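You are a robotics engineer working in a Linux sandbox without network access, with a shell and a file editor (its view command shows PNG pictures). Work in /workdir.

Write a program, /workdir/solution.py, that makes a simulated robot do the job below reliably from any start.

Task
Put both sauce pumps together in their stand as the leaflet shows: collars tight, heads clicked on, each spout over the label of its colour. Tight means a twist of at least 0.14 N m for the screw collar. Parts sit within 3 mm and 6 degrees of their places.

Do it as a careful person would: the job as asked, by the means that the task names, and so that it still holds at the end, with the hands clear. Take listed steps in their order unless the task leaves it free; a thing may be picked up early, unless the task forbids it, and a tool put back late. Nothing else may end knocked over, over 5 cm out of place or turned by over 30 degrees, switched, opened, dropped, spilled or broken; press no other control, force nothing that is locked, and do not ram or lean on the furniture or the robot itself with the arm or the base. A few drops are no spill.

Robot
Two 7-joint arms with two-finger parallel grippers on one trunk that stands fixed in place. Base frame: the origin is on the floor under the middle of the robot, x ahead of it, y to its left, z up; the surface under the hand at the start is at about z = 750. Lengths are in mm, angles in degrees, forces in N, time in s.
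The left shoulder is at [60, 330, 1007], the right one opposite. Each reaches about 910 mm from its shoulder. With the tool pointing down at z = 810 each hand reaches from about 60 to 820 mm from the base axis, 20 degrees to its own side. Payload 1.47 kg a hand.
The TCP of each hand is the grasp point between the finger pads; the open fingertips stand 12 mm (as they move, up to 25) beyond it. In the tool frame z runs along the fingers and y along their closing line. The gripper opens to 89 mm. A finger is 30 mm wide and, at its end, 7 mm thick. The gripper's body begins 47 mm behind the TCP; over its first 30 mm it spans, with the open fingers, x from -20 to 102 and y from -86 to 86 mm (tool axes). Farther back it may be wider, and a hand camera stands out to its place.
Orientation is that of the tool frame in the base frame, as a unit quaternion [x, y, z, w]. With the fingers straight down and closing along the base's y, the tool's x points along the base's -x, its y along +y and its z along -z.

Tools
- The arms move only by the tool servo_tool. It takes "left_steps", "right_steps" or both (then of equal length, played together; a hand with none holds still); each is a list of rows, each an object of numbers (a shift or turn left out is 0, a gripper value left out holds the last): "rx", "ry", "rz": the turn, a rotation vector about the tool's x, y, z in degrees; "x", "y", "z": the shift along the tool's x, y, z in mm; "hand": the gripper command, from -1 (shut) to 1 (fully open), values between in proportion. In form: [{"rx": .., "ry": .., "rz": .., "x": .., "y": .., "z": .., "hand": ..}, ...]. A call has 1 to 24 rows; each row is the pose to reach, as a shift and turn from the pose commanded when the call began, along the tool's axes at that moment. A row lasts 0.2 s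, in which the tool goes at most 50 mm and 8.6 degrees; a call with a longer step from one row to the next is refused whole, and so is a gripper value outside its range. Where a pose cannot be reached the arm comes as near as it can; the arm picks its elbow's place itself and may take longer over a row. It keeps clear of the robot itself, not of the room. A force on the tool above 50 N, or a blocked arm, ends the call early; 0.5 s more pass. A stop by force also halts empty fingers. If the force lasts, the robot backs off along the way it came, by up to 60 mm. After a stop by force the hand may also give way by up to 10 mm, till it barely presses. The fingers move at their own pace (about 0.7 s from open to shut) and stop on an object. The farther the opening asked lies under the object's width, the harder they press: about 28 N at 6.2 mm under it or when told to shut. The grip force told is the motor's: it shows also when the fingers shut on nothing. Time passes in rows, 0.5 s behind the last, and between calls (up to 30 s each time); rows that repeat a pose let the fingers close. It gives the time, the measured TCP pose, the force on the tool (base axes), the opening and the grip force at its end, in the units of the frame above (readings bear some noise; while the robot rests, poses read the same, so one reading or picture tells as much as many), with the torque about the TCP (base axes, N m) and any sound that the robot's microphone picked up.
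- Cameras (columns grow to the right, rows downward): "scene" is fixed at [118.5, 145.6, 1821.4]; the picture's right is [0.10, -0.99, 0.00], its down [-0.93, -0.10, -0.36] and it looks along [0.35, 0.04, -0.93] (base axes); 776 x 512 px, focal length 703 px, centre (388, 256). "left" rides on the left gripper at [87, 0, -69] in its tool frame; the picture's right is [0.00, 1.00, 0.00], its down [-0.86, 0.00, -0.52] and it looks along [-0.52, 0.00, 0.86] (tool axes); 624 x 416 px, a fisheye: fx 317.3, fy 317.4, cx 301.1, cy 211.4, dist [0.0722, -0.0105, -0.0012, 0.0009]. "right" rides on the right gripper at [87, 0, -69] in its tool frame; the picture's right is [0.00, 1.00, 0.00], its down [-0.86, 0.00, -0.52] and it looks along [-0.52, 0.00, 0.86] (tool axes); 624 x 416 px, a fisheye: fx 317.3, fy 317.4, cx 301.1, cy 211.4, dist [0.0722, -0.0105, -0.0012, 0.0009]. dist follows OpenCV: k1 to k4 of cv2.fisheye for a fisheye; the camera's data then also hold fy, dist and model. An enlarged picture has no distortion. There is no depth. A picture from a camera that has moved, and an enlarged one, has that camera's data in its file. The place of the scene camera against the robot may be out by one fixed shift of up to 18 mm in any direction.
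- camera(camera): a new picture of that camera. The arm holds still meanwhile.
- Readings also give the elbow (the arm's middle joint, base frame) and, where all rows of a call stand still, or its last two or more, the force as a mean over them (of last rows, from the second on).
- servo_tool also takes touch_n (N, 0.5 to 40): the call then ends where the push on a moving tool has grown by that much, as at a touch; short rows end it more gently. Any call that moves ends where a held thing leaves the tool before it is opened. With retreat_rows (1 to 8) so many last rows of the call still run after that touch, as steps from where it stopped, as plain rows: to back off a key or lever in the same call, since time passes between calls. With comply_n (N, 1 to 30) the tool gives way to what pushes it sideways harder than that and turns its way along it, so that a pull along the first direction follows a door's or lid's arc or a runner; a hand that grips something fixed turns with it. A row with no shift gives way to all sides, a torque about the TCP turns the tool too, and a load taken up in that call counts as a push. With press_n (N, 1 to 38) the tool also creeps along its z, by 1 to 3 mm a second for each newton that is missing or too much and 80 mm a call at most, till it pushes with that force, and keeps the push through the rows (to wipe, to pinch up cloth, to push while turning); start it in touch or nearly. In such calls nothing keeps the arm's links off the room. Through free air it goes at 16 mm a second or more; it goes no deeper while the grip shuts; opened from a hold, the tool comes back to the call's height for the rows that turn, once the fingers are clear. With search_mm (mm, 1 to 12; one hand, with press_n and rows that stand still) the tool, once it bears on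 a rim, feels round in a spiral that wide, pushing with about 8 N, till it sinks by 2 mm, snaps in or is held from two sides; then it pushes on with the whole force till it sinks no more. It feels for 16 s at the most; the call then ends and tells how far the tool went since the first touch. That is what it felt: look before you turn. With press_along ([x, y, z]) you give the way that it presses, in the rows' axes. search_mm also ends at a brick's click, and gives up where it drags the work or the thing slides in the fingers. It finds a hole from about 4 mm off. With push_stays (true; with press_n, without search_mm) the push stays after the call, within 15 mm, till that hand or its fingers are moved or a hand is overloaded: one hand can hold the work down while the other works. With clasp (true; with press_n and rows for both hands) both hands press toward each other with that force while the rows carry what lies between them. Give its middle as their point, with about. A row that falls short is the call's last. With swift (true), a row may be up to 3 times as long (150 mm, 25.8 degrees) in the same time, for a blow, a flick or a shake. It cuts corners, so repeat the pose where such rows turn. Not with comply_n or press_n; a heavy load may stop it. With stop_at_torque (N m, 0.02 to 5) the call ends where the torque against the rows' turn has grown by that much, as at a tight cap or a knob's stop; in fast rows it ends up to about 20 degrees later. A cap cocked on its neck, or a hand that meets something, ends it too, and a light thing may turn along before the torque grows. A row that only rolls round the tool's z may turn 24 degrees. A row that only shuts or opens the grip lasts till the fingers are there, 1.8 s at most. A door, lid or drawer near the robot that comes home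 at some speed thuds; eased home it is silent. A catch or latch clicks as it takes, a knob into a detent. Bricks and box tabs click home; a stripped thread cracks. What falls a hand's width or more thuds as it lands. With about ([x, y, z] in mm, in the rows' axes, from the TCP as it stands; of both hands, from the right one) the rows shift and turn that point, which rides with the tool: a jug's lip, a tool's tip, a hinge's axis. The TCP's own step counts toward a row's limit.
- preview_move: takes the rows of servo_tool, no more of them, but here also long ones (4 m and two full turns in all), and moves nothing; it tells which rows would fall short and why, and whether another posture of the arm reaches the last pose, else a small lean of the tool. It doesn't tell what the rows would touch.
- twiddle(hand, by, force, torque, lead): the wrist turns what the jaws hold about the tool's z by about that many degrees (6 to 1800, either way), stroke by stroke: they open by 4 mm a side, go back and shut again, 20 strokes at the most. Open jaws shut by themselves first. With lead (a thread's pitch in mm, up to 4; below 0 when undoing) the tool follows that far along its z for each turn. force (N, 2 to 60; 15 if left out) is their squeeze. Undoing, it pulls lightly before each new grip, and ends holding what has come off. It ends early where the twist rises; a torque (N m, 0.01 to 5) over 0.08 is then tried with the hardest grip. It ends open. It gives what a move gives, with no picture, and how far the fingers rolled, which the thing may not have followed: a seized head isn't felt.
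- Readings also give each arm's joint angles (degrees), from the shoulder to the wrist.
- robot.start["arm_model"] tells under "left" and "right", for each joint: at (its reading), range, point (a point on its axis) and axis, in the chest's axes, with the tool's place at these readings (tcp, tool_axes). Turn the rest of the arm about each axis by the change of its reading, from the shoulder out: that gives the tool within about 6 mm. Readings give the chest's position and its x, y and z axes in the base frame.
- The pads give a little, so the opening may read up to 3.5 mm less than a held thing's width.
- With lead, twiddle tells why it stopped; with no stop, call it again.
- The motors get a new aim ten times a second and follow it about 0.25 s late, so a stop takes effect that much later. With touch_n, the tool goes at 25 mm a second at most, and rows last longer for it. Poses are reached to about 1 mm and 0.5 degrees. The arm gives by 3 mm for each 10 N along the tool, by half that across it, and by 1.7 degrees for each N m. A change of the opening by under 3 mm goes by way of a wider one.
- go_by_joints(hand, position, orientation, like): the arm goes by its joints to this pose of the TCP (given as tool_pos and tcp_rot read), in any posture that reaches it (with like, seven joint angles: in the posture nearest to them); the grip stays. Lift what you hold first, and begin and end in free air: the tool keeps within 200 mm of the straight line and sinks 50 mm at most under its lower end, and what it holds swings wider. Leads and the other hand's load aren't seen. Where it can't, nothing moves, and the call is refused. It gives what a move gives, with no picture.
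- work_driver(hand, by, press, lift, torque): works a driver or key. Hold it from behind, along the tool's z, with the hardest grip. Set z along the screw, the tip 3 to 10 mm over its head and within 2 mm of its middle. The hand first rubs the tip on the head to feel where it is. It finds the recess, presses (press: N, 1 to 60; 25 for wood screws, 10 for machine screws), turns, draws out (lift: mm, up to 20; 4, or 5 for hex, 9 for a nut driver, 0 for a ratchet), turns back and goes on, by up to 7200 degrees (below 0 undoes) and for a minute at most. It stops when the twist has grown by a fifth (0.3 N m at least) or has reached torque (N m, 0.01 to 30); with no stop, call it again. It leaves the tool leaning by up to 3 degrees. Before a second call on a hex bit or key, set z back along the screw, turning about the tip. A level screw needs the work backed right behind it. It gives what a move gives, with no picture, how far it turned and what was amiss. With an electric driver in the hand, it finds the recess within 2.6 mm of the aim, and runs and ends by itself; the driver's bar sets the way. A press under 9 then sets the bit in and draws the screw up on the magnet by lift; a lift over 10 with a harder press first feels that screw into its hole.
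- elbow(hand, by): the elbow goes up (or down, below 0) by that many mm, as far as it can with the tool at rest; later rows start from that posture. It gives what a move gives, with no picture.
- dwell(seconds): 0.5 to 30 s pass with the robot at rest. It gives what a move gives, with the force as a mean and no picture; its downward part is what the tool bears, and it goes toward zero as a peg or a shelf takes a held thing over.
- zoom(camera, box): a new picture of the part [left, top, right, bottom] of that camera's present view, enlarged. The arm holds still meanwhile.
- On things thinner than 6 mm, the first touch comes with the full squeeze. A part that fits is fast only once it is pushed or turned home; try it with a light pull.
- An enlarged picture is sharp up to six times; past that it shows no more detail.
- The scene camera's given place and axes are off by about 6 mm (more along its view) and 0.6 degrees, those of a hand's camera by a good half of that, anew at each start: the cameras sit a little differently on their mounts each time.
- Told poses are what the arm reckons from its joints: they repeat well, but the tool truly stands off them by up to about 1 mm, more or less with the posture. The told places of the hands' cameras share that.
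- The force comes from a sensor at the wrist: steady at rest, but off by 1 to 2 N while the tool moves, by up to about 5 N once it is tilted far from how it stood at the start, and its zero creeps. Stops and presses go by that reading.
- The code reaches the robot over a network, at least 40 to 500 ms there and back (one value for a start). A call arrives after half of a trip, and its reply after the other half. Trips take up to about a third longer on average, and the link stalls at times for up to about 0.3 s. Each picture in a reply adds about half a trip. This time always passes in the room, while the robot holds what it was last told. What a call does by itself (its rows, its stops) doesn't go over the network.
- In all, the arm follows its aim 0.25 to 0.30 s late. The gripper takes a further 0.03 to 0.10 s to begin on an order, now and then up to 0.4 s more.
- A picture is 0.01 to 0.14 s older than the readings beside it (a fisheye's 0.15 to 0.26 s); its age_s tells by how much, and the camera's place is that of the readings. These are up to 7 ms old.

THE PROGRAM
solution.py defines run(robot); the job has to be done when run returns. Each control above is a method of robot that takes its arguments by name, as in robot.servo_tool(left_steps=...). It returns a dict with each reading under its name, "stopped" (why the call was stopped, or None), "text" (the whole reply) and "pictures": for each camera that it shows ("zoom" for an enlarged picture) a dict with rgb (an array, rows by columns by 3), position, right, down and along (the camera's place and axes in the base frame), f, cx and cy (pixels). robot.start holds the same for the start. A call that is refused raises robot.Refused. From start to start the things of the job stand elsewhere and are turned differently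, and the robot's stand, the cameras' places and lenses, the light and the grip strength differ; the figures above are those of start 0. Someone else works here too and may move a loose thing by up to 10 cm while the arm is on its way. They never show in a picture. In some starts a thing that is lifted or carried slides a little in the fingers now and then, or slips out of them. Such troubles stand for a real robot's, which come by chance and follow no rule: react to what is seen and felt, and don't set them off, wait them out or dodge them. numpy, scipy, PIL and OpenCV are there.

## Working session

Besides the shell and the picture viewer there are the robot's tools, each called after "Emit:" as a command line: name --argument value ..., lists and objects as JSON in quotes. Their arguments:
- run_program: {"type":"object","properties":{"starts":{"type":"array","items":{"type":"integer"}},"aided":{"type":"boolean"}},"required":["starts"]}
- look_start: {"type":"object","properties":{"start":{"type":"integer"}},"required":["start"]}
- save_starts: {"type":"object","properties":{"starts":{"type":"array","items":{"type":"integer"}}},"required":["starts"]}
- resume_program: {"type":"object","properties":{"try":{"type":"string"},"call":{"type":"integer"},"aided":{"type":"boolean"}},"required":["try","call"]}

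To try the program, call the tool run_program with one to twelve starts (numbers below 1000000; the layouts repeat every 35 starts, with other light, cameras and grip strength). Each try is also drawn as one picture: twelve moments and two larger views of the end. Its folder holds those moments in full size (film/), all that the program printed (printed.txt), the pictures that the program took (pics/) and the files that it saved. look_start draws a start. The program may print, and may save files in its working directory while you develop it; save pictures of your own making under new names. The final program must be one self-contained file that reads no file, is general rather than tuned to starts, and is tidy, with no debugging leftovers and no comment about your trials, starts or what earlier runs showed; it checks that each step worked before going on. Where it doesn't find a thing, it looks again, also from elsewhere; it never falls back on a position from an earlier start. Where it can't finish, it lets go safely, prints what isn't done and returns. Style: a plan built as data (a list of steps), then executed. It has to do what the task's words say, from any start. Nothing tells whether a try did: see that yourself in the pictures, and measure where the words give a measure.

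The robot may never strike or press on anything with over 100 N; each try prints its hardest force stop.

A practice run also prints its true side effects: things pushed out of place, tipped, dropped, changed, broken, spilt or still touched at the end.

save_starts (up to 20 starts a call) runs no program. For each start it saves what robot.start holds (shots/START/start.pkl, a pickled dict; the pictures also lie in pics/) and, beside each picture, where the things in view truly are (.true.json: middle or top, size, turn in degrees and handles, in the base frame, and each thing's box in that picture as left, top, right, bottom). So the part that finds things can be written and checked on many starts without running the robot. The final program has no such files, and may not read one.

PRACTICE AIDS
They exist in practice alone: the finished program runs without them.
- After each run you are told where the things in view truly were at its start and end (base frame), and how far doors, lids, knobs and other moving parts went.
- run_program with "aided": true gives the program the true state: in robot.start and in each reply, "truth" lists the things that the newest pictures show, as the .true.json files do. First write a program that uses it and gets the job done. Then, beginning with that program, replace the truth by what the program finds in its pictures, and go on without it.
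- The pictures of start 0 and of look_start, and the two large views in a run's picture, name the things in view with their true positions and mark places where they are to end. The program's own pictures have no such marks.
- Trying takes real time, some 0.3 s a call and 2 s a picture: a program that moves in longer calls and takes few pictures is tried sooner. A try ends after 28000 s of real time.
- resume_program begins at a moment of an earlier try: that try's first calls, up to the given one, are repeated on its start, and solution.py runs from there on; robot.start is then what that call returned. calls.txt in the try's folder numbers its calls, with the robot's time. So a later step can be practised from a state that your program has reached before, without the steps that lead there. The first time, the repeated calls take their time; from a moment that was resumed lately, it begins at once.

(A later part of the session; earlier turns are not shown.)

```bash
cd /workdir; cat src/e_fit.py src/f_calib.py src/g_volume.py
```

```text
# ---------------------------------------------------------------- fitting shapes to pictures

def sample(image, pixels):
    """The image's values at any array of pixels."""
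    flat = pixels.reshape(len(pixels), -1, 2).astype(np.float32)
    values = cv2.remap(image, flat, None, cv2.INTER_LINEAR, borderMode=cv2.BORDER_REPLICATE)
    return values.reshape(*pixels.shape[:-1], -1)


def outline_from(shape, frame, eye, blockers, steepest=0.15):
    """The edge samples seen from the eye: their hubs, places, directions and normals."""
    hubs, ways = carry(frame, shape.edges[:, :3]), shape.edges[:, 3:6] @ frame[:3, :3].T
    across = np.cross(ways, unit(hubs - eye))
    normals = unit(across)
    places = hubs + normals * shape.edges[:, 6:]
    seen = np.linalg.norm(across, axis=1) > steepest
    solids = np.vstack([shape.solids_at(frame), blockers])
    if len(solids):
        seen &= ~hidden(places, eye, solids)
    return hubs[seen], places[seen], np.cross(unit(hubs - eye), normals)[seen], normals[seen]


def in_the_way(blockers, eye, shape, frame):
    """The solids of those other parts that may hide this shape."""
    ray = np.linspace(carry(frame, shape.middle), eye, 24)
    solids = [part.shape.solids_at(part.frame) for part in blockers
              if np.linalg.norm(ray - part.middle, axis=1).min() < shape.radius + part.shape.radius]
    return np.vstack([shape.solids[:0], *solids])


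class Profiles:
    """How strongly the pictures show an edge at each distance from each of a shape's edge samples."""

    HALF = 14

    def __init__(self, shape, frame, views, blockers, reach):
        ticks = np.arange(-self.HALF - 1, self.HALF + 2)
        rows = []
        for view in views:
            solids = np.vstack([view.own_solids, in_the_way(blockers, view.eye, shape, frame)])
            hubs, places, ways, normals = outline_from(shape, frame, view.eye, solids)
            inside = view.shows(places)
            if inside.sum() < 6:
                continue
            hubs, places, ways, normals = hubs[inside], places[inside], ways[inside], normals[inside]
            pixel = np.median(view.project(places)[1]) / view.matrix[0, 0]
            step = max(0.6 * pixel, reach / self.HALF)
            along = np.array([-1, 0, 1]) * max(1.3 * pixel, 0.5)
            grid = (places[:, None, None] + step * ticks[:, None, None] * normals[:, None, None]
                    + along[:, None] * ways[:, None, None])
            shade = SHADE * sample(view.shade, view.project(grid)[0])
            slopes = shade[:, 2:] - shade[:, :-2]
            slope = np.linalg.norm(slopes.mean(axis=2), axis=-1)
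            unevenness = np.linalg.norm(slopes[:, :, 0] - slopes[:, :, 2], axis=-1)
            clarity = slope ** 2 / (slope ** 2 + FAINT ** 2 + 0.5 * unevenness ** 2)
            rows.append((hubs, normals, np.full(len(hubs), step), np.full(len(hubs), pixel), slope, clarity))
        if not rows:
            raise Trouble("it is out of sight")
        self.hubs, self.normals, self.step, self.pixel, slope, clarity = (np.concatenate(c) for c in zip(*rows))
        before, here, after = slope[:, :-2], slope[:, 1:-1], slope[:, 2:]
        peak = (here > before) & (here >= after)
        between = 0.5 * (after - before) / np.maximum(2 * here - before - after, 1e-6)
        strength = clarity[:, 1:-1] * peak
        best = np.argsort(-strength, axis=1)[:, :6]
        self.strength = np.take_along_axis(strength, best, axis=1)
        self.offset = np.take_along_axis(ticks[2:-2] + between * peak, best, axis=1) * self.step[:, None]

    def levers(self, anchor):
        """How far each sample goes along its normal for a shift or turn in the anchor's axes."""
        turn = anchor[:3, :3]
        return np.hstack([self.normals @ turn, np.radians(np.cross(self.hubs - anchor[:3, 3], self.normals)) @ turn])

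    def agreement(self, moves, width):
        """For each sample moved by each of `moves`, how well it meets an edge."""
        miss = (self.offset[:, None] - moves[:, :, None]) / width[:, None, None]
        return (self.strength[:, None] * np.exp(-0.5 * miss ** 2)).max(axis=2)

    def score(self):
        """The share of samples that lie on an edge, beyond what chance gives."""
        width = np.maximum(0.45, 0.7 * self.pixel)
        hit = self.agreement(np.zeros((len(width), 1)), width).mean()
        chance = self.agreement(self.step[:, None] * np.linspace(-11, 11, 12), width).mean()
        return (hit - chance) / (1 - chance)

    def best_guess(self, levers, slack):
        """Of many moves within the slack, the one that meets the most edges."""
        ticks = np.arange(-self.HALF, self.HALF + 1)
        table = self.agreement(self.step[:, None] * ticks, 1.6 * self.step)
        table[:, [0, -1]] = table.mean(axis=1, keepdims=True)
        tries = SCATTER * np.minimum(slack, 0.6 * self.HALF * self.step.min() / (np.abs(levers).max(axis=0) + 1e-9))
        index = np.clip(np.rint(levers @ tries.T / self.step[:, None]), -self.HALF, self.HALF).astype(int)
        return tries[np.take_along_axis(table, index + self.HALF, axis=1).sum(axis=0).argmax()]

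    def settle(self, levers, move, so_far, slack, widths):
        """The move that lays the samples on the edges nearest to them."""
        for width in widths:
            width = np.maximum(width, 0.6 * self.pixel)[:, None]
            weights = self.strength * np.exp(-0.5 * ((self.offset - (levers @ move)[:, None]) / width) ** 2)
            weights /= (weights.sum(axis=1, keepdims=True) + 0.2) * (0.5 + self.pixel[:, None]) ** 2 * 4
            normal = levers.T @ (levers * weights.sum(axis=1, keepdims=True)) + np.diag(slack ** -2.0)
            move = np.linalg.solve(normal, levers.T @ (weights * self.offset).sum(axis=1) - so_far / slack ** 2)
        return move


FAINT = 0.07
SCATTER = np.random.default_rng(0).normal(size=(900, 6)) * np.linspace(0, 1, 900)[:, None] ** 0.3


def fit(shape, guess, views, slack, blockers=(), reach=6.0, anchor=None):
    """The pose near the guess that the pictures show.

    `slack` is how far the guess may be out along and about the anchor's axes.
    """
    anchor = shift(*carry(guess, shape.middle)) if anchor is None else anchor
    slack, total, frame = np.asarray(slack, float), np.zeros(6), guess
    for span, widths in ((reach, (0.2, 0.17, 0.14, 0.12, 0.1)), (reach / 2, (0.3, 0.25, 0.2, 0.15, 0.12, 0.1)),
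                         (2.0, (0.25, 0.2, 0.17, 0.15))):
        profiles = Profiles(shape, frame, views, blockers, span)
        levers = profiles.levers(anchor @ shift(*total[:3]))
        move = profiles.best_guess(levers, slack) if frame is guess else np.zeros(6)
        total = total + profiles.settle(levers, move, total, slack, span * np.array(widths))
        frame = anchor @ nudge(total) @ inverse(anchor) @ guess
    return frame


COLOURS = {
    "red": lambda r, g, b: r > 1.6 * np.maximum(g, b),
    "green": lambda r, g, b: g > 1.3 * np.maximum(r, b),
    "blue": lambda r, g, b: (b > 1.35 * r) & (b > 1.1 * g),
    "white": lambda r, g, b: (g > 90) & (np.abs(r - b) < 0.16 * g),
    "black": lambda r, g, b: (g < 115) & (np.abs(r - g) < 0.25 * g + 5),
    "steel": lambda r, g, b: np.abs(r - g) < 0.25 * g + 5,
}


def colour_share(shape, frame, views, blockers=()):
    """The share of the shape's spots that show their colour."""
    right = []
    for view, (colour, spots) in itertools.product(views, shape.spots.items()):
        spots = carry(frame, spots)
        solids = np.vstack([view.own_solids, shape.solids_at(frame), in_the_way(blockers, view.eye, shape, frame)])
        spots = spots[view.shows(spots) & ~hidden(spots + 0.3 * unit(view.eye - spots), view.eye, solids)]
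        if len(spots):
            right.extend(COLOURS[colour](*sample(view.rgb, view.project(spots)[0]).reshape(-1, 3).T.astype(float)))
    return np.mean(right) if right else 0.5


# ---------------------------------------------------------------- the cameras' true places

def table_grain(view, corner, size):
    """The fine pattern of the table's top in a view, and where it is clear of other things."""
    grey = view.flatten(cv2.cvtColor(view.rgb, cv2.COLOR_RGB2GRAY).astype(np.float32), corner, size)
    xs, ys = np.meshgrid(corner[0] + np.arange(size[0]) - view.eye[0], corner[1] + np.arange(size[1]) - view.eye[1])
    usable = (view.flatten(view.clear, corner, size) > 0) & (np.hypot(xs, ys) < 1.1 * (view.eye[2] - TABLE))
    smooth = cv2.GaussianBlur(grey, (0, 0), 4)
    usable &= np.abs(smooth - np.percentile(smooth[usable], 30)) < 35
    grain = (cv2.GaussianBlur(grey, (0, 0), 1.2) - smooth) / (smooth + 10)
    return grain, cv2.erode(usable.astype(np.uint8), np.ones((49, 49))) > 0


def match_patch(first, second, x, y, search, half=20):
    """How far the patch round a pixel of one image lies shifted in another, or None."""
    wide = half + search
    likeness = cv2.matchTemplate(second[y - wide:y + wide + 1, x - wide:x + wide + 1],
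                                 first[y - half:y + half + 1, x - half:x + half + 1], cv2.TM_CCOEFF_NORMED)
    _, best, _, (a, b) = cv2.minMaxLoc(likeness)
    if best < 0.6 or min(a, b) < 1 or max(a, b) >= 2 * search:
        return None
    r = likeness[b - 1:b + 2, a - 1:a + 2]
    twist = (r[0, 0] + r[2, 2] - r[0, 2] - r[2, 0]) / 4
    curvature = np.array([[r[1, 0] + r[1, 2] - 2 * best, twist], [twist, r[0, 1] + r[2, 1] - 2 * best]])
    if np.linalg.eigvalsh(curvature).max() > -0.02:
        return None
    return [a - search, b - search] - np.linalg.solve(curvature, [(r[1, 2] - r[1, 0]) / 2, (r[2, 1] - r[0, 1]) / 2])


def matching_rays(views, search):
    """Pairs of views, and in each the ray to the same spot of the table."""
    eyes = np.array([view.eye[:2] for view in views])
    corner, size = eyes.min(axis=0) - 350, tuple(int(v) + 700 for v in np.ptp(eyes, axis=0))
    grains, usable = zip(*(table_grain(view, corner, size) for view in views))
    to_ray = [inverse(view.matrix) @ view.plane_map(corner) for view in views]
    pairs, rays = [], []
    for i, j in itertools.combinations(range(len(views)), 2):
        for y, x in np.argwhere((usable[i] & usable[j])[40:-40:20, 40:-40:20]) * 20 + 40:
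            found = match_patch(grains[i], grains[j], x, y, search)
            if found is not None:
                pairs.append((i, j))
                rays.append((to_ray[i] @ (x, y, 1), to_ray[j] @ (x + found[0], y + found[1], 1)))
    return np.array(pairs), np.array(rays)


def calibrate(views):
    """Find how the views' cameras sit on their mounts, from spots of the table that two views show."""
    lenses = list({view.lens: None for view in views})
    which = np.array([lenses.index(view.lens) for view in views])
    told = np.array([view.told for view in views])

    def misses(offsets, pairs, rays):
        frames = (told @ np.array([nudge(six) for six in offsets.reshape(-1, 6)])[which])[pairs]
        ways, eyes = np.einsum("nkij,nkj->nki", frames[..., :3, :3], rays), frames[..., :3, 3]
        spots = eyes[..., :2] + ways[..., :2] * (TABLE - eyes[..., 2:]) / ways[..., 2:]
        return np.concatenate([(spots[:, 0] - spots[:, 1]).ravel(), offsets * np.tile([0.1] * 3 + [1] * 3, len(lenses))])

    for search in (16, 4):
        pairs, rays = matching_rays(views, search)
        if len(pairs) < 30:
            return False
        found = optimize.least_squares(misses, np.zeros(6 * len(lenses)), loss="soft_l1", f_scale=0.4, args=(pairs, rays))
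        for lens, six in zip(lenses, found.x.reshape(-1, 6)):
            lens.offset = nudge(six)
    return True


# ---------------------------------------------------------------- level edges in space

class FlatEdges:
    """A view's edges as seen from straight above, at 1 mm a pixel on the table."""

    SPAN, BINS = 330, 8

    def __init__(self, view):
        self.eye = view.eye
        corner, size = view.eye[:2] - self.SPAN, (2 * self.SPAN,) * 2
        shade = SHADE * view.flatten(view.shade, corner, size)
        gx, gy = cv2.Sobel(shade, -1, 1, 0, scale=0.25), cv2.Sobel(shade, -1, 0, 1, scale=0.25)
        cos2, sin2 = (cv2.GaussianBlur(part.sum(axis=2), (0, 0), 0.7) for part in (gx * gx - gy * gy, 2 * gx * gy))
        power, normal = np.hypot(cos2, sin2), np.arctan2(sin2, cos2) / 2
        xs, ys = np.meshgrid(*(np.arange(n, dtype=np.float32) for n in size))
        seen = cv2.erode(view.flatten(view.clear, corner, size), np.ones((7, 7)))
        seen &= np.hypot(xs - self.SPAN, ys - self.SPAN) < min(self.SPAN - 2, 1.1 * (view.eye[2] - TABLE))
        strength = seen * power / (power + (2 * FAINT) ** 2)
        for side in (-1, 1):
            strength *= power >= cv2.remap(power, xs + side * np.cos(normal), ys + side * np.sin(normal), cv2.INTER_LINEAR)
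        way = (normal / math.pi + 0.5) * self.BINS
        planes = [(255 * strength * np.clip(1.67 - 1.25 * np.abs(wrap(way - k, self.BINS)), 0, 1)).astype(np.uint8)
                  for k in range(self.BINS)]
        planes = [cv2.GaussianBlur(cv2.dilate(plane, np.ones((3, 3))), (0, 0), 0.8) for plane in planes]
        self.planes = np.dstack(planes[:4]), np.dstack(planes[4:]), 255 * seen
        strong = strength > 0.4
        self.spots = np.column_stack([xs[strong], ys[strong]]) - self.SPAN
        self.ways = np.rint(way[strong]).astype(int) % self.BINS

    def scale(self, z):
        """How much larger than on the table things look at this height."""
        return (self.eye[2] - TABLE) / (self.eye[2] - z)


class Volume:
    """For each cell over the table and each level direction, how well the views agree on an edge there.

    Its cloud holds the points above the mats that the views place at one height and at no other.
    """

    CELL, LAYER, KEPT = 2.0, 4.0, 31
    LEVELS = TABLE + LAYER * np.arange(52)

    def __init__(self, views):
        eyes = np.array([view.eye[:2] for view in views])
        self.low = eyes.min(axis=0) - 230
        self.size = tuple(int(v) for v in (np.ptp(eyes, axis=0) + 460) / self.CELL)
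        self.edges = np.zeros((self.KEPT, FlatEdges.BINS, *self.size[::-1]), np.uint8)
        flats = [FlatEdges(view) for view in views]
        supports = [np.zeros((len(flat.spots), len(self.LEVELS)), np.uint8) for flat in flats]
        for k, z in enumerate(self.LEVELS):
            total = np.zeros((*self.size[::-1], FlatEdges.BINS + 1), np.uint16)
            for flat in flats:
                self.add(total, flat, z)
            level = (total[..., :-1] / np.maximum(total[..., -1:] / np.float32(255), 3)).astype(np.uint8)
            for flat, support in zip(flats, supports):
                cells = np.rint((flat.eye[:2] + flat.spots / flat.scale(z) - self.low) / self.CELL).astype(int)
                x, y = np.clip(cells, 0, np.array(self.size) - 1).T
                support[:, k] = level[y, x, flat.ways]
            near = self.edges[max(0, k - 1):k + 2]
            np.maximum(near, np.ascontiguousarray(level.transpose(2, 0, 1)), out=near)
        self.cloud = self.condense(flats, supports)

    def add(self, total, flat, z):
        scale = flat.scale(z)
        first, last = (np.clip((flat.eye[:2] + side * flat.SPAN / scale - self.low) / self.CELL, 0, self.size).astype(int)
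                       for side in (-1, 1))
        if (last > first).all():
            origin = flat.SPAN + scale * (self.low + first * self.CELL - flat.eye[:2])
            to_flat = np.column_stack([scale * self.CELL * np.eye(2), origin])
            total[first[1]:last[1], first[0]:last[0]] += np.dstack([
                cv2.warpAffine(plane, to_flat, tuple(last - first), flags=cv2.INTER_LINEAR | cv2.WARP_INVERSE_MAP)
                for plane in flat.planes])

    def condense(self, flats, supports):
        votes, layers = [], np.arange(len(self.LEVELS))
        for flat, support in zip(flats, supports):
            best = support.argmax(axis=1)
            rival = np.where(np.abs(layers - best[:, None]) > 4, support, 0).max(axis=1)
            sure = (support.max(axis=1) > np.maximum(90, rival + 15.0)) & (best > 3)
            heights = self.LEVELS[best[sure], None]
            points = np.hstack([flat.eye[:2] + flat.spots[sure] / flat.scale(heights), heights])
            votes.append(np.unique(np.rint(points / self.LAYER), axis=0))
        cells, count = np.unique(np.vstack(votes), axis=0, return_counts=True)
        points = cells[count >= 2] * self.LAYER
        tree = spatial.KDTree(points)
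        clusters = csgraph.connected_components(tree.sparse_distance_matrix(tree, 9), directed=False)[1]
        return points[np.bincount(clusters)[clusters] >= np.maximum(6, (points[:, 2] - MAT) / 4)]

    def search(self, shape, frames, count):
        """The best places for a shape in any of these poses over the origin."""
        rim = math.ceil(shape.radius / self.CELL) + 1
        width, height = np.array(self.size) - 2 * rim
        best, winner = np.full((height, width), -1, np.float32), np.zeros((height, width), np.int16)
        for number, frame in enumerate(frames):
            _, places, ways, _ = outline_from(shape, frame, 1e5 * Z, shape.solids[:0], steepest=0.75)
            cells = np.unique(np.rint(np.column_stack([
                np.clip((places[:, 2] - TABLE) / self.LAYER, 0, self.KEPT - 1),
                np.arctan2(ways[:, 1], ways[:, 0]) / math.pi * FlatEdges.BINS,
                places[:, :2] / self.CELL + rim])).astype(int), axis=0)
            cells = cells[np.random.default_rng(0).permutation(len(cells))[:80]]
            total = np.zeros((height, width), np.uint16)
            for layer, way, x, y in cells:
                total += self.edges[layer, way % FlatEdges.BINS, y:y + height, x:x + width]
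            score = total.astype(np.float32)
            score = (score - cv2.blur(score, (15, 15))) / (255 * len(cells))
            winner[score > best] = number
            best = np.maximum(best, score)
        peaks = np.argwhere(best == cv2.dilate(best, np.ones((7, 7))))
        peaks = peaks[np.argsort(-best[tuple(peaks.T)])[:count]]
        return [shift(*(self.low + self.CELL * (np.array([x, y]) + rim))) @ frames[winner[y, x]] for y, x in peaks]
```

```bash
cd /workdir; cat src/h_find.py src/i_scene.py
```

```text
# ---------------------------------------------------------------- the kinds of parts

def turns(axis, *degrees):
    return [spin(axis, value) for value in degrees]


ALL_ROUND = tuple(range(0, 360, 15))


@dataclass(eq=False)
class Hold:
    """A place to grip: the fingers close across the frame's z axis, at its origin."""

    frame: np.ndarray
    width: float
    depths: tuple  # how far the fingertips may reach past that place, the best first
    sides: tuple = ALL_ROUND  # the directions that the camera's side may face
    cost: float = 0.0


@dataclass(eq=False)
class Kind:
    name: str
    shape: Shape
    period: float  # the turn about its axis after which it fits as before
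    clear: float  # the score from which a fit is believed
    holds: list
    likely: list  # groups of ways in which it may rest
    unlikely: list
    halfway: list = field(default_factory=list)  # ways to lay it down on the way from upside down to upright
    tipped: list = field(default_factory=list)  # ways to set it down from which it falls upright
    twins: list = field(default_factory=list)  # moves after which it looks nearly the same
    reversals: list = field(default_factory=list)  # turns about its middle that change nothing for the job
    count: int = 2

    def flips(self):
        return [shift(*self.shape.middle) @ turn @ shift(*-self.shape.middle) for turn in self.reversals]

    def symmetries(self):
        return np.array([turn @ flip for turn in turns(Z, *np.arange(0, 360, self.period)) for flip in LEVEL + self.flips])

    @property
    def round(self):
        return self.period <= 15

    def displacement(self, old, new):
        """The least move that takes the part from one pose to another."""
        if not self.round:
            return new @ inverse(old)
        return shift(*carry(new, self.shape.middle)) @ bend(old[:3, 2], new[:3, 2]) @ shift(*-carry(old, self.shape.middle))

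    def resting(self, turn):
        """Its pose in this turn, with its middle over the origin and its lowest point on it."""
        frame = turn @ shift(*-self.shape.middle)
        return moved(frame, -carry(frame, self.shape.corners)[:, 2].min() * Z)

    def guesses(self, rests):
        """Its poses on the table in these ways of resting, all round."""
        frames = []
        for frame in map(self.resting, rests):
            step = max(3.0, 290 / np.linalg.norm(carry(frame, self.shape.corners)[:, :2], axis=1).max())
            period = self.period if abs(frame[2, 2]) > 0.999 else 360
            frames += [upright(0, 0, (TABLE + MAT) / 2, yaw) @ frame for yaw in np.arange(0, period, step)]
        return frames


LEVEL, OVERTURNED = [np.eye(4)], turns(X, 180)
LEANING = [turns(Y, 15, 30), turns(Y, 45, 60, 75), turns(Y, 105, 120)]
ACROSS = (90, 270)
KINDS = {kind.name: kind for kind in (
    Kind("stand", stand_shape(), 180, 0.3, [], [LEVEL], [], twins=turns(Z, 180), count=1),
    Kind("jar", jar_shape(), 180, 0.27,
         [Hold(shift(z=76), 52, (9,), ACROSS), Hold(shift(z=14), 52, (9,), ACROSS, 0.5),
          *(Hold(shift(0, y, 60), 52, (9,), ACROSS, 0.5) for y in (-32, 32)),
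          *(Hold(shift(0, y, 80), 2.5, (5, 2), (0, 180), 3) for y in (-44.75, 44.75))],
         [LEVEL + turns(X, 7) + turns(Y, 11)], [turns(X, 90), turns(Y, 90), OVERTURNED], turns(X, 90, -90)),
    Kind("lid", lid_shape(), 180, 0.22,
         [Hold(shift(z=10), 54, (4, 2), ACROSS), *(Hold(shift(0, y, 10), 54, (4, 2), ACROSS, 1.5) for y in (-28, 28))],
         [LEVEL + turns(X, 8) + turns(Y, 13)], [OVERTURNED, turns(X, 20, 35, 90), turns(Y, 25, 40)], turns(X, 90, -90),
         turns(X, -35, 35)),
    Kind("barrel", barrel_shape(), 90, 0.23,
         [Hold(shift(z=100), 26.8, (5.5, 2)), Hold(shift(z=62), 26.8, (8, 4), cost=0.5), Hold(shift(z=20), 26.8, (8,), cost=1)],
         [LEVEL, turns(Y, 87)], LEANING + [OVERTURNED], turns(Y, 87), twins=turns(Z, -30, 30)),
    Kind("ball", ball_shape(), 15, 0.3, [Hold(shift(z=7), 14, (5, 3))], [LEVEL], [],
         reversals=turns(Y, -45, -30, -15, 15, 30, 45)),
    Kind("spring", spring_shape(), 15, 0.1,
         [Hold(shift(z=z), 18.6, (7, 4), cost=cost) for z, cost in ((54, 0), (44, 0.3), (8, 0), (18, 0.3))],
         [turns(Z, 0, 90, 180, 270), turns(Y, 90)], LEANING[:2], turns(Y, 90),
         twins=turns(Z, -120, 120) + [shift(z=-7.3), shift(z=7.3)], reversals=OVERTURNED),
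    Kind("plunger", plunger_shape(), 15, 0.3,
         [Hold(shift(z=60), 10, (8, 4)), Hold(shift(z=45), 10, (7, 4, 2), cost=0.3), Hold(shift(z=6), 20.3, (4,), cost=1)],
         [LEVEL, turns(Y, 92)], LEANING + [OVERTURNED], turns(Y, 92)),
    Kind("collar", collar_shape(), 15, 0.27, [Hold(shift(z=9), 37.2, (5, 2))],
         [LEVEL + turns(Y, 17)], [OVERTURNED, turns(Y, 40, 65, 90)], turns(Y, 90), turns(Y, 35)),
    *(Kind(f"{colour} head", head_shape(colour), 360, 0.25,
           [Hold(shift(z=21), 32.9, (10, 6), (-15, 0, 15, 165, 180, 195)),
            Hold(shift(35, 0, 16) @ spin(Y, 90), 8, (4, 2), cost=2)],
           [LEVEL, turns(X, -83, 83)], [OVERTURNED, turns(X, -40, 40)], turns(X, -83, 83), turns(X, -25, -12, 12, 25),
           twins=turns(Z, -10, 10), count=1)
      for colour in ("red", "green")))}


# ---------------------------------------------------------------- finding them

@dataclass(eq=False)
class Part:
    kind: Kind
    frame: np.ndarray
    belief: float = 1.0

    @property
    def shape(self):
        return self.kind.shape

    @property
    def middle(self):
        return carry(self.frame, self.shape.middle)

    @property
    def skin(self):
        return carry(self.frame, self.shape.skin)

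    @property
    def corners(self):
        return carry(self.frame, self.shape.corners)

    @property
    def tilt(self):
        return min(angle((self.frame @ turn)[:3, 2], Z) for turn in LEVEL + self.kind.reversals)

    @property
    def merit(self):
        """The belief, in favour of standing upright."""
        return self.belief * (1.15 if self.tilt < 3 else 1)

    def overlaps(self, other):
        if np.linalg.norm(self.middle - other.middle) > self.shape.radius + other.shape.radius:
            return False
        small, large = sorted((self.skin, other.skin), key=len)
        return np.mean(spatial.KDTree(large).query(small)[0] < 4) > 0.4


@dataclass(eq=False)
class Load(Part):
    """A part in the fingers; its frame is given in the tool's."""

    grasp: np.ndarray = None  # the tool's pose in the part's frame, as planned
    width: float = 0.0
    origin: np.ndarray = None  # the pose that it was taken from


by_merit = operator.attrgetter("merit")
POSSIBLE = 0.55  # the belief from which a find is worth a closer look
SEEN = 1.0  # enough for a part that is known to be there
NEAR = 1.2  # enough for a loose part, seen from near by
PLAIN = 1.5  # enough for a loose part, seen from afar
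CERTAIN = 1.8  # no other pose needs to be tried


def views_of(place, views):
    """The nearest views that show a place."""
    showing = [view for view in views if view.shows(place) and not hidden(place[None], view.eye, view.own_solids)[0]]
    return sorted(showing, key=lambda view: np.linalg.norm(view.eye - place))[:5]


def belief_in(kind, frame, views, blockers=()):
    """How well the views' edges and colours bear out a part in this pose."""
    try:
        score = Profiles(kind.shape, frame, views, blockers, 4.0).score()
    except Trouble:
        return 0.0
    return score / kind.clear * min(1, colour_share(kind.shape, frame, views, blockers) / 0.55)


def examine(kind, guess, views, slack, blockers=(), reach=6.0, anchor=None):
    """The part that the views show near a guess."""
    if kind.name == "ball":
        slack = (*slack[:3], 1e-3, 1e-3, 1e-3)
    with contextlib.suppress(Trouble):
        guess = fit(kind.shape, guess, views, slack, blockers, reach, anchor)
    return Part(kind, guess, belief_in(kind, guess, views, blockers))


def identify(kind, guess, views, blockers=()):
    """As `examine`, from a rough guess, and with the look-alike poses tried too."""
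    slack = (2, 2, 4, 5, 5, 5)
    first = examine(kind, guess, views, slack, blockers)
    guess = first.frame if first.belief > 1.2 else guess
    rivals = [examine(kind, guess @ twin, views, slack, blockers) for twin in kind.twins]
    best = max([first] + rivals, key=by_merit)
    if best.tilt > 3 and abs(best.frame[2, 2]) > 0.9:
        standing = shift(*best.middle) @ spin(Z, yaw_of(best.frame)) @ shift(*-kind.shape.middle)
        best = max(best, examine(kind, standing, views, (2, 2, 4, 0.5, 0.5, 5), blockers), key=by_merit)
    return best


def scrutinise(part, views, blockers):
    """As `identify`, and with the part swayed about either end where that leaves doubt."""
    kind, best = part.kind, identify(part.kind, part.frame, views, blockers)
    if best.belief >= CERTAIN or best.belief < 0.25 or kind.name == "ball":
        return best
    length = kind.shape.corners[:, 2].max()
    step = math.degrees(min(0.3, 7 / kind.shape.radius))
    leans = [spin(axis, tilt) for tilt in np.arange(step, 50, step) for axis in circle(round(6 * tilt / step))]
    ends = [best.frame @ shift(z=z) for z in (0.1 * length, 0.9 * length)]
    swayed = [(end @ lean @ inverse(end) @ best.frame, end) for end in ends for lean in leans]
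    rivals = [examine(kind, frame, views, (2, 2, 3, step / 2, step / 2, 4), blockers, 10, end)
              for frame, end in swayed if colour_share(kind.shape, frame, views, blockers) > 0.4]
    return max(best, identify(kind, max([best] + rivals, key=by_merit).frame, views, blockers), key=by_merit)


def candidates(volume, views, kind, rests, count, known):
    """The likeliest places of a kind of part, resting in one of these ways, beside the known parts."""
    guesses = [Part(kind, frame) for frame in volume.search(kind.shape, kind.guesses(rests), 16)]
    guesses = [(guess, views_of(guess.middle, views)) for guess in guesses if not any(map(guess.overlaps, known))]
    guesses = [(guess, near) for guess, near in guesses if len(near) > 1 and max(
        colour_share(kind.shape, guess.frame @ twin, near) for twin in LEVEL + kind.twins[:1]) > 0.25]
    return [identify(kind, guess.frame, near, known) for guess, near in guesses[:count]]


# ---------------------------------------------------------------- the parts' places in a pump

@dataclass(frozen=True)
class Seat:
    """Where a part goes: into or onto its guide.  Heights count from the guide's rim."""

    guide: str
    rim: float  # in the guide's frame
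    depth: float  # how far the part's foot goes below the rim
    tips: float  # how low the fingertips may go
    tolerance: tuple = (3, 3, 2.5, 3, 3, 4)  # of the seated part's place and turn
    drop: float = 0.0  # how far above its place the part may be let go
    lean: float = 32.0  # how far the tool may lean
    lever: float = 60.0  # how far from the part's axis the fingers may be


SEATS = {
    "jar": Seat("stand", 48, 40, 2, lever=20),
    "lid": Seat("jar", 88, 6, -2),
    "barrel": Seat("lid", 14, 88, 6),
    "ball": Seat("barrel", 106, 104, 2.5, drop=110, lean=47),
    "spring": Seat("barrel", 106, 97, 2.5, drop=76, lean=47),
    "plunger": Seat("barrel", 106, 35, 2.5, (5, 5, 4, 9, 9, 90), drop=6, lean=47),
    "collar": Seat("barrel", 106, 4.5, -10, (2, 2, 3, 5, 5, 90)),
    "head": Seat("plunger", 68, 11.5, -24, (3, 3, 3, 5, 5, 180), lever=20),
}
POCKETS = {"red": -46, "green": 46}
SUNK = ("ball", "spring")  # the parts that end out of sight in the barrel


def kind_for(name, colour):
    return KINDS.get(name) or KINDS[f"{colour} {name}"]


# ---------------------------------------------------------------- what is on the table

def inside(outline, places):
    """How far places lie inside the convex hull of some points (below 0: outside)."""
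    sides = spatial.ConvexHull(outline[:, :2]).equations
    return -(places[..., :2] @ sides[:, :2].T + sides[:, 2]).max(axis=-1)


def find_mats(views, area):
    """The corners of the pale blue mats in and round an area of the table."""
    corner, size = area.min(axis=0) - 280, tuple(int(v) + 560 for v in np.ptp(area, axis=0))
    table = cv2.fillConvexPoly(np.zeros(size[::-1], np.uint8), cv2.convexHull(np.int32(area - corner)), 1) > 0
    votes, voters = np.zeros(size[::-1]), np.zeros(size[::-1])
    for lens in {view.lens for view in views}:
        own = [view for view in views if view.lens is lens]
        samples = np.vstack([view.flatten(view.shade, corner, size)[table & (view.flatten(view.clear, corner, size) > 0)][::9]
                             for view in own])
        if len(samples) < 100:
            continue
        marble = np.median(samples[samples[:, 1] <= np.percentile(samples[:, 1], 40)], axis=0)
        for view in own:
            r, g, b = np.moveaxis(SHADE * (cv2.blur(view.shade, (3, 3)) - marble), 2, 0)
            pale = (g > 0.35) & (np.abs(g - r - 0.075) < 0.055) & (np.abs(b - r - 0.14) < 0.11)
            votes += view.flatten(pale * view.clear, corner, size, MAT)
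            voters += view.flatten(view.clear, corner, size, MAT)
    mask = cv2.morphologyEx(np.uint8(votes > 0.45 * voters), cv2.MORPH_OPEN, np.ones((15, 15)))
    patches = cv2.findContours(mask, cv2.RETR_EXTERNAL, cv2.CHAIN_APPROX_SIMPLE)[0]
    boxes = [cv2.minAreaRect(patch) for patch in patches if cv2.contourArea(patch) > 15000]
    return [corner + cv2.boxPoints(box) for box in boxes if 160 < min(box[1]) and max(box[1]) < 330]


def pillars(points):
    """The points, and the space under them down to the mats."""
    drops = points[:, None] - 12.0 * np.arange(20)[:, None] * Z
    return np.unique(np.rint(drops[drops[..., 2] > MAT + 4] / 4), axis=0) * 4


CHEST = lattice(np.arange(60, 161, 20), np.arange(-460, 461, 20), np.arange(810, 1011, 40))


class Scene:
    """The stand with what is fitted in it, the loose parts, the mats and all other things."""

    def __init__(self):
        self.stand, self.pumps, self.loose = None, {"red": {}, "green": {}}, []
        self.clutter, self.mats, self.area = np.zeros((0, 3)), [], None

    @property
    def fitted(self):
        return [part for pump in self.pumps.values() for part in pump.values()]

    @property
    def assembly(self):
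        return [self.stand] + self.fitted if self.stand else []

    @property
    def parts(self):
        return self.assembly + self.loose

    def others(self, part):
        return [other for other in self.parts if other is not part]

    def missing(self):
        present = [part.kind for part in self.fitted + self.loose + [self.stand] if part]
        return {kind: kind.count - present.count(kind) for kind in KINDS.values() if kind.count > present.count(kind)}

    def obstacles(self, parts):
        return np.vstack([self.clutter, CHEST, *(part.skin for part in parts)])

    def ground(self, places, margin=2.0):
        heights = np.full(places.shape[:-1], TABLE)
        for mat in self.mats:
            heights[inside(mat, places) > -margin] = MAT
        return heights

    def skyline(self, places, reach):
        """The height of the tallest thing within reach of some places."""
        points = np.vstack([self.clutter, *(part.corners for part in self.parts)])
        return points[spatial.KDTree(places[:, :2]).query(points[:, :2])[0] < reach, 2].max(initial=MAT)

    def place_stand(self, frame):
        """Put the stand there, with all that is in it."""
        if angle(frame[:3, 2], Z) < 1.5:
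            frame = upright(*frame[:2, 3], TABLE if frame[2, 3] < (TABLE + MAT) / 2 else MAT, yaw_of(frame))
        self.stand = self.stand or Part(KINDS["stand"], frame)
        move = frame @ inverse(self.stand.frame)
        for part in self.assembly:
            part.frame = move @ part.frame

    def guides(self, name, colour):
        """The parts that show where a part has to go."""
        names = {"collar": ("barrel", "plunger"), "head": ("collar", "plunger")}.get(name, [SEATS[name].guide])
        return [self.pumps[colour].get(guide, self.stand) for guide in names]

    def mouth(self, name, colour):
        """The frame on the rim that a part goes into, turned as the part is to be."""
        guide = self.pumps[colour].get(SEATS[name].guide, self.stand)
        mouth = guide.frame @ shift(POCKETS[colour] if guide is self.stand else 0, 0, SEATS[name].rim)
        if name == "head":
            return pose((self.stand.frame @ spin(Z, -90))[:3, :3], mouth[:3, 3])
        return aligned(mouth, self.stand.frame[:3, 2])

    def seat(self, name, colour):
        return self.mouth(name, colour) @ shift(z=-SEATS[name].depth)

    def open_seats(self):
        """A part in the first empty seat of each pump."""
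        names = {colour: [name for name in SEATS if name not in pump] for colour, pump in self.pumps.items()}
        return [Part(kind_for(left[0], colour), self.seat(left[0], colour))
                for colour, left in names.items() if left and self.stand]

    def misfit(self, part, name, colour):
        """How far a part is shifted and turned from a seat."""
        offset = min(inverse(self.seat(name, colour)) @ part.frame @ part.kind.symmetries,
                     key=lambda offset: np.linalg.norm(turn_of(offset)))
        return np.array([*(carry(offset, part.shape.middle[2] * Z) - part.shape.middle[2] * Z), *turn_of(offset)])

    def install(self, part, name, colour):
        """Take a loose part as fitted, at its seat's height."""
        part.frame = moved(part.frame, -self.misfit(part, name, colour)[2] * self.stand.frame[:3, 2])
        self.loose.remove(part)
        self.pumps[colour][name] = part

    def renew_clutter(self, cloud, concerned):
        """Take the points that belong to no part as the other things, in the area concerned."""
        for part in self.parts:
            cloud = cloud[spatial.KDTree(part.skin).query(cloud)[0] > 8]
        self.clutter = np.vstack([self.clutter[~concerned(self.clutter)], pillars(cloud[concerned(cloud)])])

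    def free_spots(self, part):
        """Level places to set a part down, each with the room round it."""
        low, high = self.area.min(axis=0), self.area.max(axis=0)
        spots = lattice(np.arange(low[0], high[0], 15), np.arange(low[1], high[1], 15), [0])
        size = np.linalg.norm(part.shape.corners[:, :2], axis=1).max()
        room = spatial.KDTree(self.obstacles(self.others(part))[:, :2]).query(spots[:, :2])[0] - size
        spots[:, 2] = self.ground(spots, size + 12)
        usable = (inside(self.area, spots) > 0) & (spots[:, 2] == self.ground(spots, -size - 6)) & (room > 10)
        return spots[usable], room[usable]
```

```bash
cd /workdir; cat src/j_plan.py src/l_main.py
```

```text
# ---------------------------------------------------------------- choosing a grasp

OPENING = 14  # how much wider than a part the fingers stand as they come and go


class Room:
    """Distances from the space that the gripper sweeps as it comes in along its fingers."""

    LOW, HIGH, CELL = np.array([-90, -120, -170]), np.array([146, 120, 60]), 2.0

    def __init__(self, gap):
        xs, ys, zs = (np.arange(a, b + 1, self.CELL) for a, b in zip(self.LOW, self.HIGH))
        solids = gripper_shape(gap).solids
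        offsets = np.einsum("skj,nj->nsk", solids, np.column_stack([lattice(xs, ys, [0]), np.ones(len(xs) * len(ys))]))
        slopes = np.where(np.abs(solids[..., 2]) < 1e-6, 1e-6, solids[..., 2])
        last = np.where(slopes > 0, -offsets / slopes, np.inf).min(axis=2)
        first = np.where(slopes < 0, -offsets / slopes, -np.inf).max(axis=2)
        front = np.where(first < last, last, -np.inf).max(axis=1).reshape(len(xs), len(ys), 1)
        self.field = (self.CELL * ndimage.distance_transform_edt(zs > front)).astype(np.float32)

    def distances(self, tools, points):
        """From each of the tool's poses to each point."""
        turns = (tools[:, :3, :3] / self.CELL).astype(np.float32)
        origins = np.einsum("ni,nij->nj", tools[:, :3, 3], turns) + self.LOW / self.CELL - 0.5
        cells = (points.astype(np.float32) @ turns - origins[:, None].astype(np.float32)).astype(np.int32)
        return self.field.ravel()[np.ravel_multi_index(np.moveaxis(cells, -1, 0), self.field.shape, mode="clip")]

    def crowding(self, tools, points):
        """A cost that grows as the gripper nears the points."""
        return np.concatenate([3 * np.log1p(np.exp(-self.distances(tools[k:k + 100], points) / 3).sum(axis=1))
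                               for k in range(0, len(tools), 100)])


room_for = functools.lru_cache(maxsize=None)(Room)


@functools.lru_cache(maxsize=None)
def grasps_of(kind):
    """The tool's poses in a part's frame that leave the part room, with the widths gripped and costs."""
    found = []
    skin = kind.shape.skin[::1 + len(kind.shape.skin) // 900]
    for hold in kind.holds:
        ways = np.array([hold.frame @ tool_pose((0, 0, 0), side, pitch)
                         for side in hold.sides for pitch in range(-180, 180, 15)])
        for (rank, depth), aside in itertools.product(enumerate(hold.depths), (0, -6, 6, -11, 11)):
            tools = ways @ shift(aside, 0, depth - finger_tip(hold.width))
            for gap in (hold.width + 4, hold.width + OPENING):
                tools = tools[room_for(round(gap)).distances(tools, skin).min(axis=1, initial=9) > 0]
            found += [(tool, hold.width, hold.cost + 0.5 * rank + aside ** 2 / 80) for tool in tools]
    return tuple(map(np.array, zip(*found)))


def fingertips(widths):
    """The corners of the fingertips in the tool's frame, for each width gripped."""
    corners = {width: lattice((-15, 0, 15), (-width / 2 - 14, -width / 2, width / 2, width / 2 + 14), [finger_tip(width)])
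               for width in set(widths)}
    return np.array([corners[width] for width in widths])


def squared(part):
    """The part's frame, turned about a round part's axis so that its y is level."""
    if not part.kind.round or abs(part.frame[2, 2]) > 0.995:
        return part.frame
    return part.frame @ spin(Z, math.degrees(math.atan2(part.frame[2, 1], part.frame[2, 0])))


@dataclass
class Goal:
    """Where a part may be taken, and on what terms."""

    frames: np.ndarray
    costs: np.ndarray
    floors: np.ndarray  # the least heights of the fingertips
    obstacles: np.ndarray
    lean: float
    drop: float = 0.0
    lever: float = np.inf


@dataclass
class Move:
    cost: float
    hand: Hand
    part: Part
    tool: np.ndarray  # where the part is gripped
    width: float
    target: np.ndarray  # where the part is to go


STEEPEST = 58.0
HOVER = 115.0


def posture_costs(hand, tools, lean):
    """A first, cheap rating of the tool's poses."""
    tilt = np.degrees(np.arccos(np.clip(-tools[..., 2, 2], -1, 1)))
    stretch = hand.stretch(tools)
    outward = unit((tools[..., :3, 3] - hand.chain.shoulder) * (1, 1, 0))
    facing = np.sum(outward * tools[..., :3, 0], axis=-1)
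    costs = (tilt / 30) ** 2 + np.maximum(0, stretch - 680) / 25 + np.maximum(0, 330 - stretch) / 50 + 0.3 * facing ** 2
    return np.where((tilt <= lean) & (stretch <= REACH), costs, np.inf)


def access_costs(scene, hand, tools, widths, obstacles, back):
    """The cost of reaching poses among the obstacles, coming from `back` behind them."""
    joints, reached = hand.chain.solve(tools)
    reached &= hand.chain.solve(tools @ shift(z=-back), joints, rounds=10)[1]
    costs = np.where(reached, np.maximum(0, np.abs(joints[:, 6]) - 140) / 20, np.inf)
    links = hand.chain.forward(joints)[1][:, 3:6]
    arm = np.linspace(links[:, 0], links[:, 2], 5)[2:]
    costs += np.maximum(0, 90 - spatial.KDTree(obstacles).query(arm)[0].min(axis=0)) / 3
    near = obstacles[spatial.KDTree(tools[:, :3, 3]).query(obstacles, distance_upper_bound=240)[0] < 240]
    for width in set(widths[reached]):
        these, gap = reached & (widths == width), round(width + OPENING)
        costs[these] += room_for(gap).crowding(tools[these], near)
        corners = gripper_shape(gap).corners
        corners = corners[corners[:, 2] < -20] @ tools[these, :3, :3].transpose(0, 2, 1) + tools[these, None, :3, 3]
        costs[these] += np.where((corners[..., 2] - scene.ground(corners)).min(axis=1) < 5, np.inf, 0)
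    return costs


def choose(scene, hands, part, goal, failed=()):
    """The best way to take a part to a goal, or None; grasps like those that have failed rate worse."""
    grasps, widths, grasp_costs = grasps_of(part.kind)
    picks = squared(part) @ grasps
    tips = fingertips(widths)
    soles = tips @ picks[:, :3, :3].transpose(0, 2, 1) + picks[:, None, :3, 3]
    lift = (soles[..., 2] - scene.ground(soles)).min(axis=1)
    grasp_costs = np.where(lift > 0.3, grasp_costs + np.maximum(0, 2 - lift), np.inf) + (picks[:, 2, 1] / 0.25) ** 2
    for tool in failed:
        alike = np.linalg.norm(picks[:, :3, 3] - tool[:3, 3], axis=1) < 15
        grasp_costs = grasp_costs + 4 * alike * (np.einsum("nij,ij->n", picks[:, :3, :3], tool[:3, :3]) > 2.7)
    obstacles, best = scene.obstacles(scene.others(part)), None
    for hand in hands:
        first = grasp_costs + posture_costs(hand, picks, STEEPEST)
        usable = np.flatnonzero(np.isfinite(first))
        bounds = first[usable] + best_deliveries(hand, goal, grasps[usable], tips[usable])
        order = np.argsort(bounds)[:np.isfinite(bounds).sum()]
        for start in range(0, len(order), 160):
            batch = order[start:start + 160]
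            if best and bounds[batch[0]] > best.cost - 0.5:
                break
            numbers = usable[batch]
            access = access_costs(scene, hand, picks[numbers], widths[numbers], obstacles, HOVER)
            keep = np.argsort(access + bounds[batch])[:20]
            numbers, taken = numbers[keep], first[numbers[keep]] + access[keep]
            tools, costs = deliveries(hand, goal, grasps[numbers], tips[numbers])
            costs += taken[:, None]
            pairs = np.array([(i, j) for i, row in enumerate(costs) for j in np.argsort(row)[:24] if np.isfinite(row[j])])
            if len(pairs):
                i, j = pairs.T
                totals = costs[i, j] + access_costs(scene, hand, tools[i, j], widths[numbers[i]], goal.obstacles, 40)
                k = totals.argmin()
                if totals[k] < (best.cost if best else np.inf):
                    best = Move(totals[k], hand, part, picks[numbers[i[k]]], widths[numbers[i[k]]], goal.frames[j[k]])
    return best


def deliveries(hand, goal, grasps, tips):
    """The tool's pose and its cheap rating for each grasp at each of the goal's frames."""
    tools = goal.frames[None] @ grasps[:, None]
    lowest = (tools[..., 2, :3] @ tips.transpose(0, 2, 1)).min(axis=2) + tools[..., 2, 3]
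    rise = np.maximum(0, goal.floors - lowest)
    tools[..., 2, 3] += rise
    lever = np.linalg.norm(np.einsum("nij,nj->ni", grasps[:, :2, :3], tips.mean(axis=1)) + grasps[:, :2, 3], axis=1)
    allowed = (rise <= goal.drop + 0.3) & (lever[:, None] <= goal.lever)
    return tools, np.where(allowed, goal.costs + rise / 30, np.inf) + posture_costs(hand, tools, goal.lean)


def best_deliveries(hand, goal, grasps, tips):
    return np.concatenate([deliveries(hand, goal, grasps[k:k + 200], tips[k:k + 200])[1].min(axis=1, initial=np.inf)
                           for k in range(0, len(grasps) + 1, 200)])


# ---------------------------------------------------------------- the way to a seat

REGRASP = 3.0  # the cost of setting a part down and taking it again


def seat_goal(scene, part, name, colour):
    seat, mouth = SEATS[name], scene.mouth(name, colour)
    frames = scene.seat(name, colour) @ part.kind.symmetries
    own = [scene.stand, *scene.pumps[colour].values()]
    skin = np.vstack([other.skin for other in own])
    obstacles = scene.obstacles([other for other in scene.others(part) if other not in own])
    obstacles = np.vstack([obstacles, skin[np.linalg.norm(skin[:, :2] - mouth[:2, 3], axis=1) > 58]])
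    floors = np.full(len(frames), mouth[2, 3] + seat.tips)
    return Goal(frames, np.zeros(len(frames)), floors, obstacles, seat.lean, seat.drop, seat.lever)


def resting_goal(scene, hands, part, rests, onward):
    """Free places to set a part down, rated by the way on from there; `onward` rates each hand's grasps."""
    grasps, _, grasp_costs = grasps_of(part.kind)
    spots, room = scene.free_spots(part)
    costs = REGRASP + 60 / room + np.linalg.norm(spots - part.middle, axis=1) / 600
    handy = np.min([np.abs(np.linalg.norm((spots - hand.chain.shoulder)[:, :2], axis=1) - 500).clip(150) / 15
                    + onward[hand].min() for hand in hands], axis=0)
    chosen = []
    for k in np.argsort(costs + handy):
        if len(chosen) < 8 and all(np.linalg.norm(spots[k] - spots[other]) > 70 for other in chosen):
            chosen.append(k)
    frames, ratings = [], []
    for rest in rests:
        rolls = turns(Z, *np.arange(0, 360, max(part.kind.period, 90))) if rest[2, 2] < 0.999 else LEVEL
        way, tipping = part.kind.resting(rest), angle(rest[:3, 2], Z) * (rest[2, 2] > 0.7)
        picks = (aligned(way) if tipping else way) @ grasps
        apt = (picks[:, 2, 2] < -0.5) & (np.abs(picks[:, 2, 1]) < 0.2) & (grasp_costs < 4)
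        for k, yaw in itertools.product(chosen, range(0, 360, 30)):
            place = upright(*spots[k], yaw)
            rating = costs[k] + tipping / 8 + min((posture_costs(hand, place @ picks[apt], STEEPEST) + (onward[hand] + grasp_costs)[apt])
                                    .min(initial=np.inf) for hand in hands)
            variants = [place @ way @ roll @ flip for roll in rolls for flip in LEVEL + part.kind.flips[:1]]
            frames, ratings = frames + variants, ratings + [rating] * len(variants)
    frames = np.array(frames).reshape(-1, 4, 4)
    return Goal(frames, np.array(ratings), scene.ground(frames[:, :3, 3]) + 1, scene.obstacles(scene.others(part)), STEEPEST)


def next_move(scene, hands, part, name, colour, failed):
    """The best move toward the part's seat, and whether it ends there."""
    grasps, widths, _ = grasps_of(part.kind)
    goal = seat_goal(scene, part, name, colour)
    direct = best = choose(scene, hands, part, goal, failed)
    if direct and direct.cost < 2 * REGRASP:
        return direct, True
    onward = {hand: best_deliveries(hand, goal, grasps, fingertips(widths)) for hand in hands}
    lean = np.degrees(np.arccos(np.clip(-grasps[:, 2, 2], -1, 1)))
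    detour = np.where(lean <= STEEPEST, 2 * REGRASP + (lean / 30) ** 2, np.inf)
    roundabout = {hand: np.minimum(onward[hand], detour) for hand in hands}
    for rests, costs in ((LEVEL, onward), (part.kind.tipped, onward), (part.kind.halfway, roundabout)):
        if rests and (not best or best.cost > 2 * REGRASP):
            move = choose(scene, hands, part, resting_goal(scene, hands, part, rests, costs), failed)
            best = move if move and (not best or move.cost < best.cost) else best
    return best, best is direct


# ---------------------------------------------------------------- the plan

@dataclass(frozen=True)
class Step:
    words: str
    skill: object
    arguments: tuple = ()


def make_plan():
    """The leaflet's steps in their order, each done for both pumps."""
    plan = [Step("find the stand and the parts", Fitter.survey)]
    for name, colour in itertools.product(SEATS, POCKETS):
        plan.append(Step(f"fit the {name} of the {colour} pump", Fitter.fit_part, (name, colour)))
        if name == "collar":
            plan.append(Step(f"tighten the collar of the {colour} pump", Fitter.tighten, (colour,)))
    return plan + [Step(f"see that the {colour} spout is over its label", Fitter.aim_spout, (colour,)) for colour in POCKETS]


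ATTEMPTS, SEARCHES = 8, 3


def free_hands(fitter):
    """Put back what is held, and draw the open fingers away."""
    for hand in (hand for hand in fitter.hands if not hand.parked):
        if hand.load:
            fitter.set_down(hand, hand.load.origin)
        elif hand.pose[2, 3] < TABLE + 230:
            fitter.draw_back(hand, hand.gap)


def carry_out(fitter, step):
    """Do a step, looking again after each trouble; tells whether it is done."""
    troubles, places = [], []
    while len(troubles) < ATTEMPTS and sum(isinstance(trouble, Lost) for trouble in troubles) <= SEARCHES:
        try:
            if troubles:
                free_hands(fitter)
            while places:
                fitter.look_round(places.pop())
            if troubles and isinstance(troubles[-1], Lost):
                fitter.survey()
            step.skill(fitter, *step.arguments)
            return True
        except (Trouble, fitter.robot.Refused) as trouble:
            print(f"While trying to {step.words}: {trouble}.")
            troubles.append(trouble)
            if getattr(trouble, "place", None) is not None:
                places.append(trouble.place)
    return False


def run(robot):
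    fitter, plan = Fitter(robot), make_plan()
    while plan and carry_out(fitter, plan[0]):
        plan.pop(0)
    with contextlib.suppress(Trouble, robot.Refused):
        free_hands(fitter)
        for hand in sorted(fitter.hands, key=lambda hand: hand.parked):
            fitter.park(hand)
    print("Not done: " + "; ".join(step.words for step in plan) if plan else "Both pumps are put together.")
```

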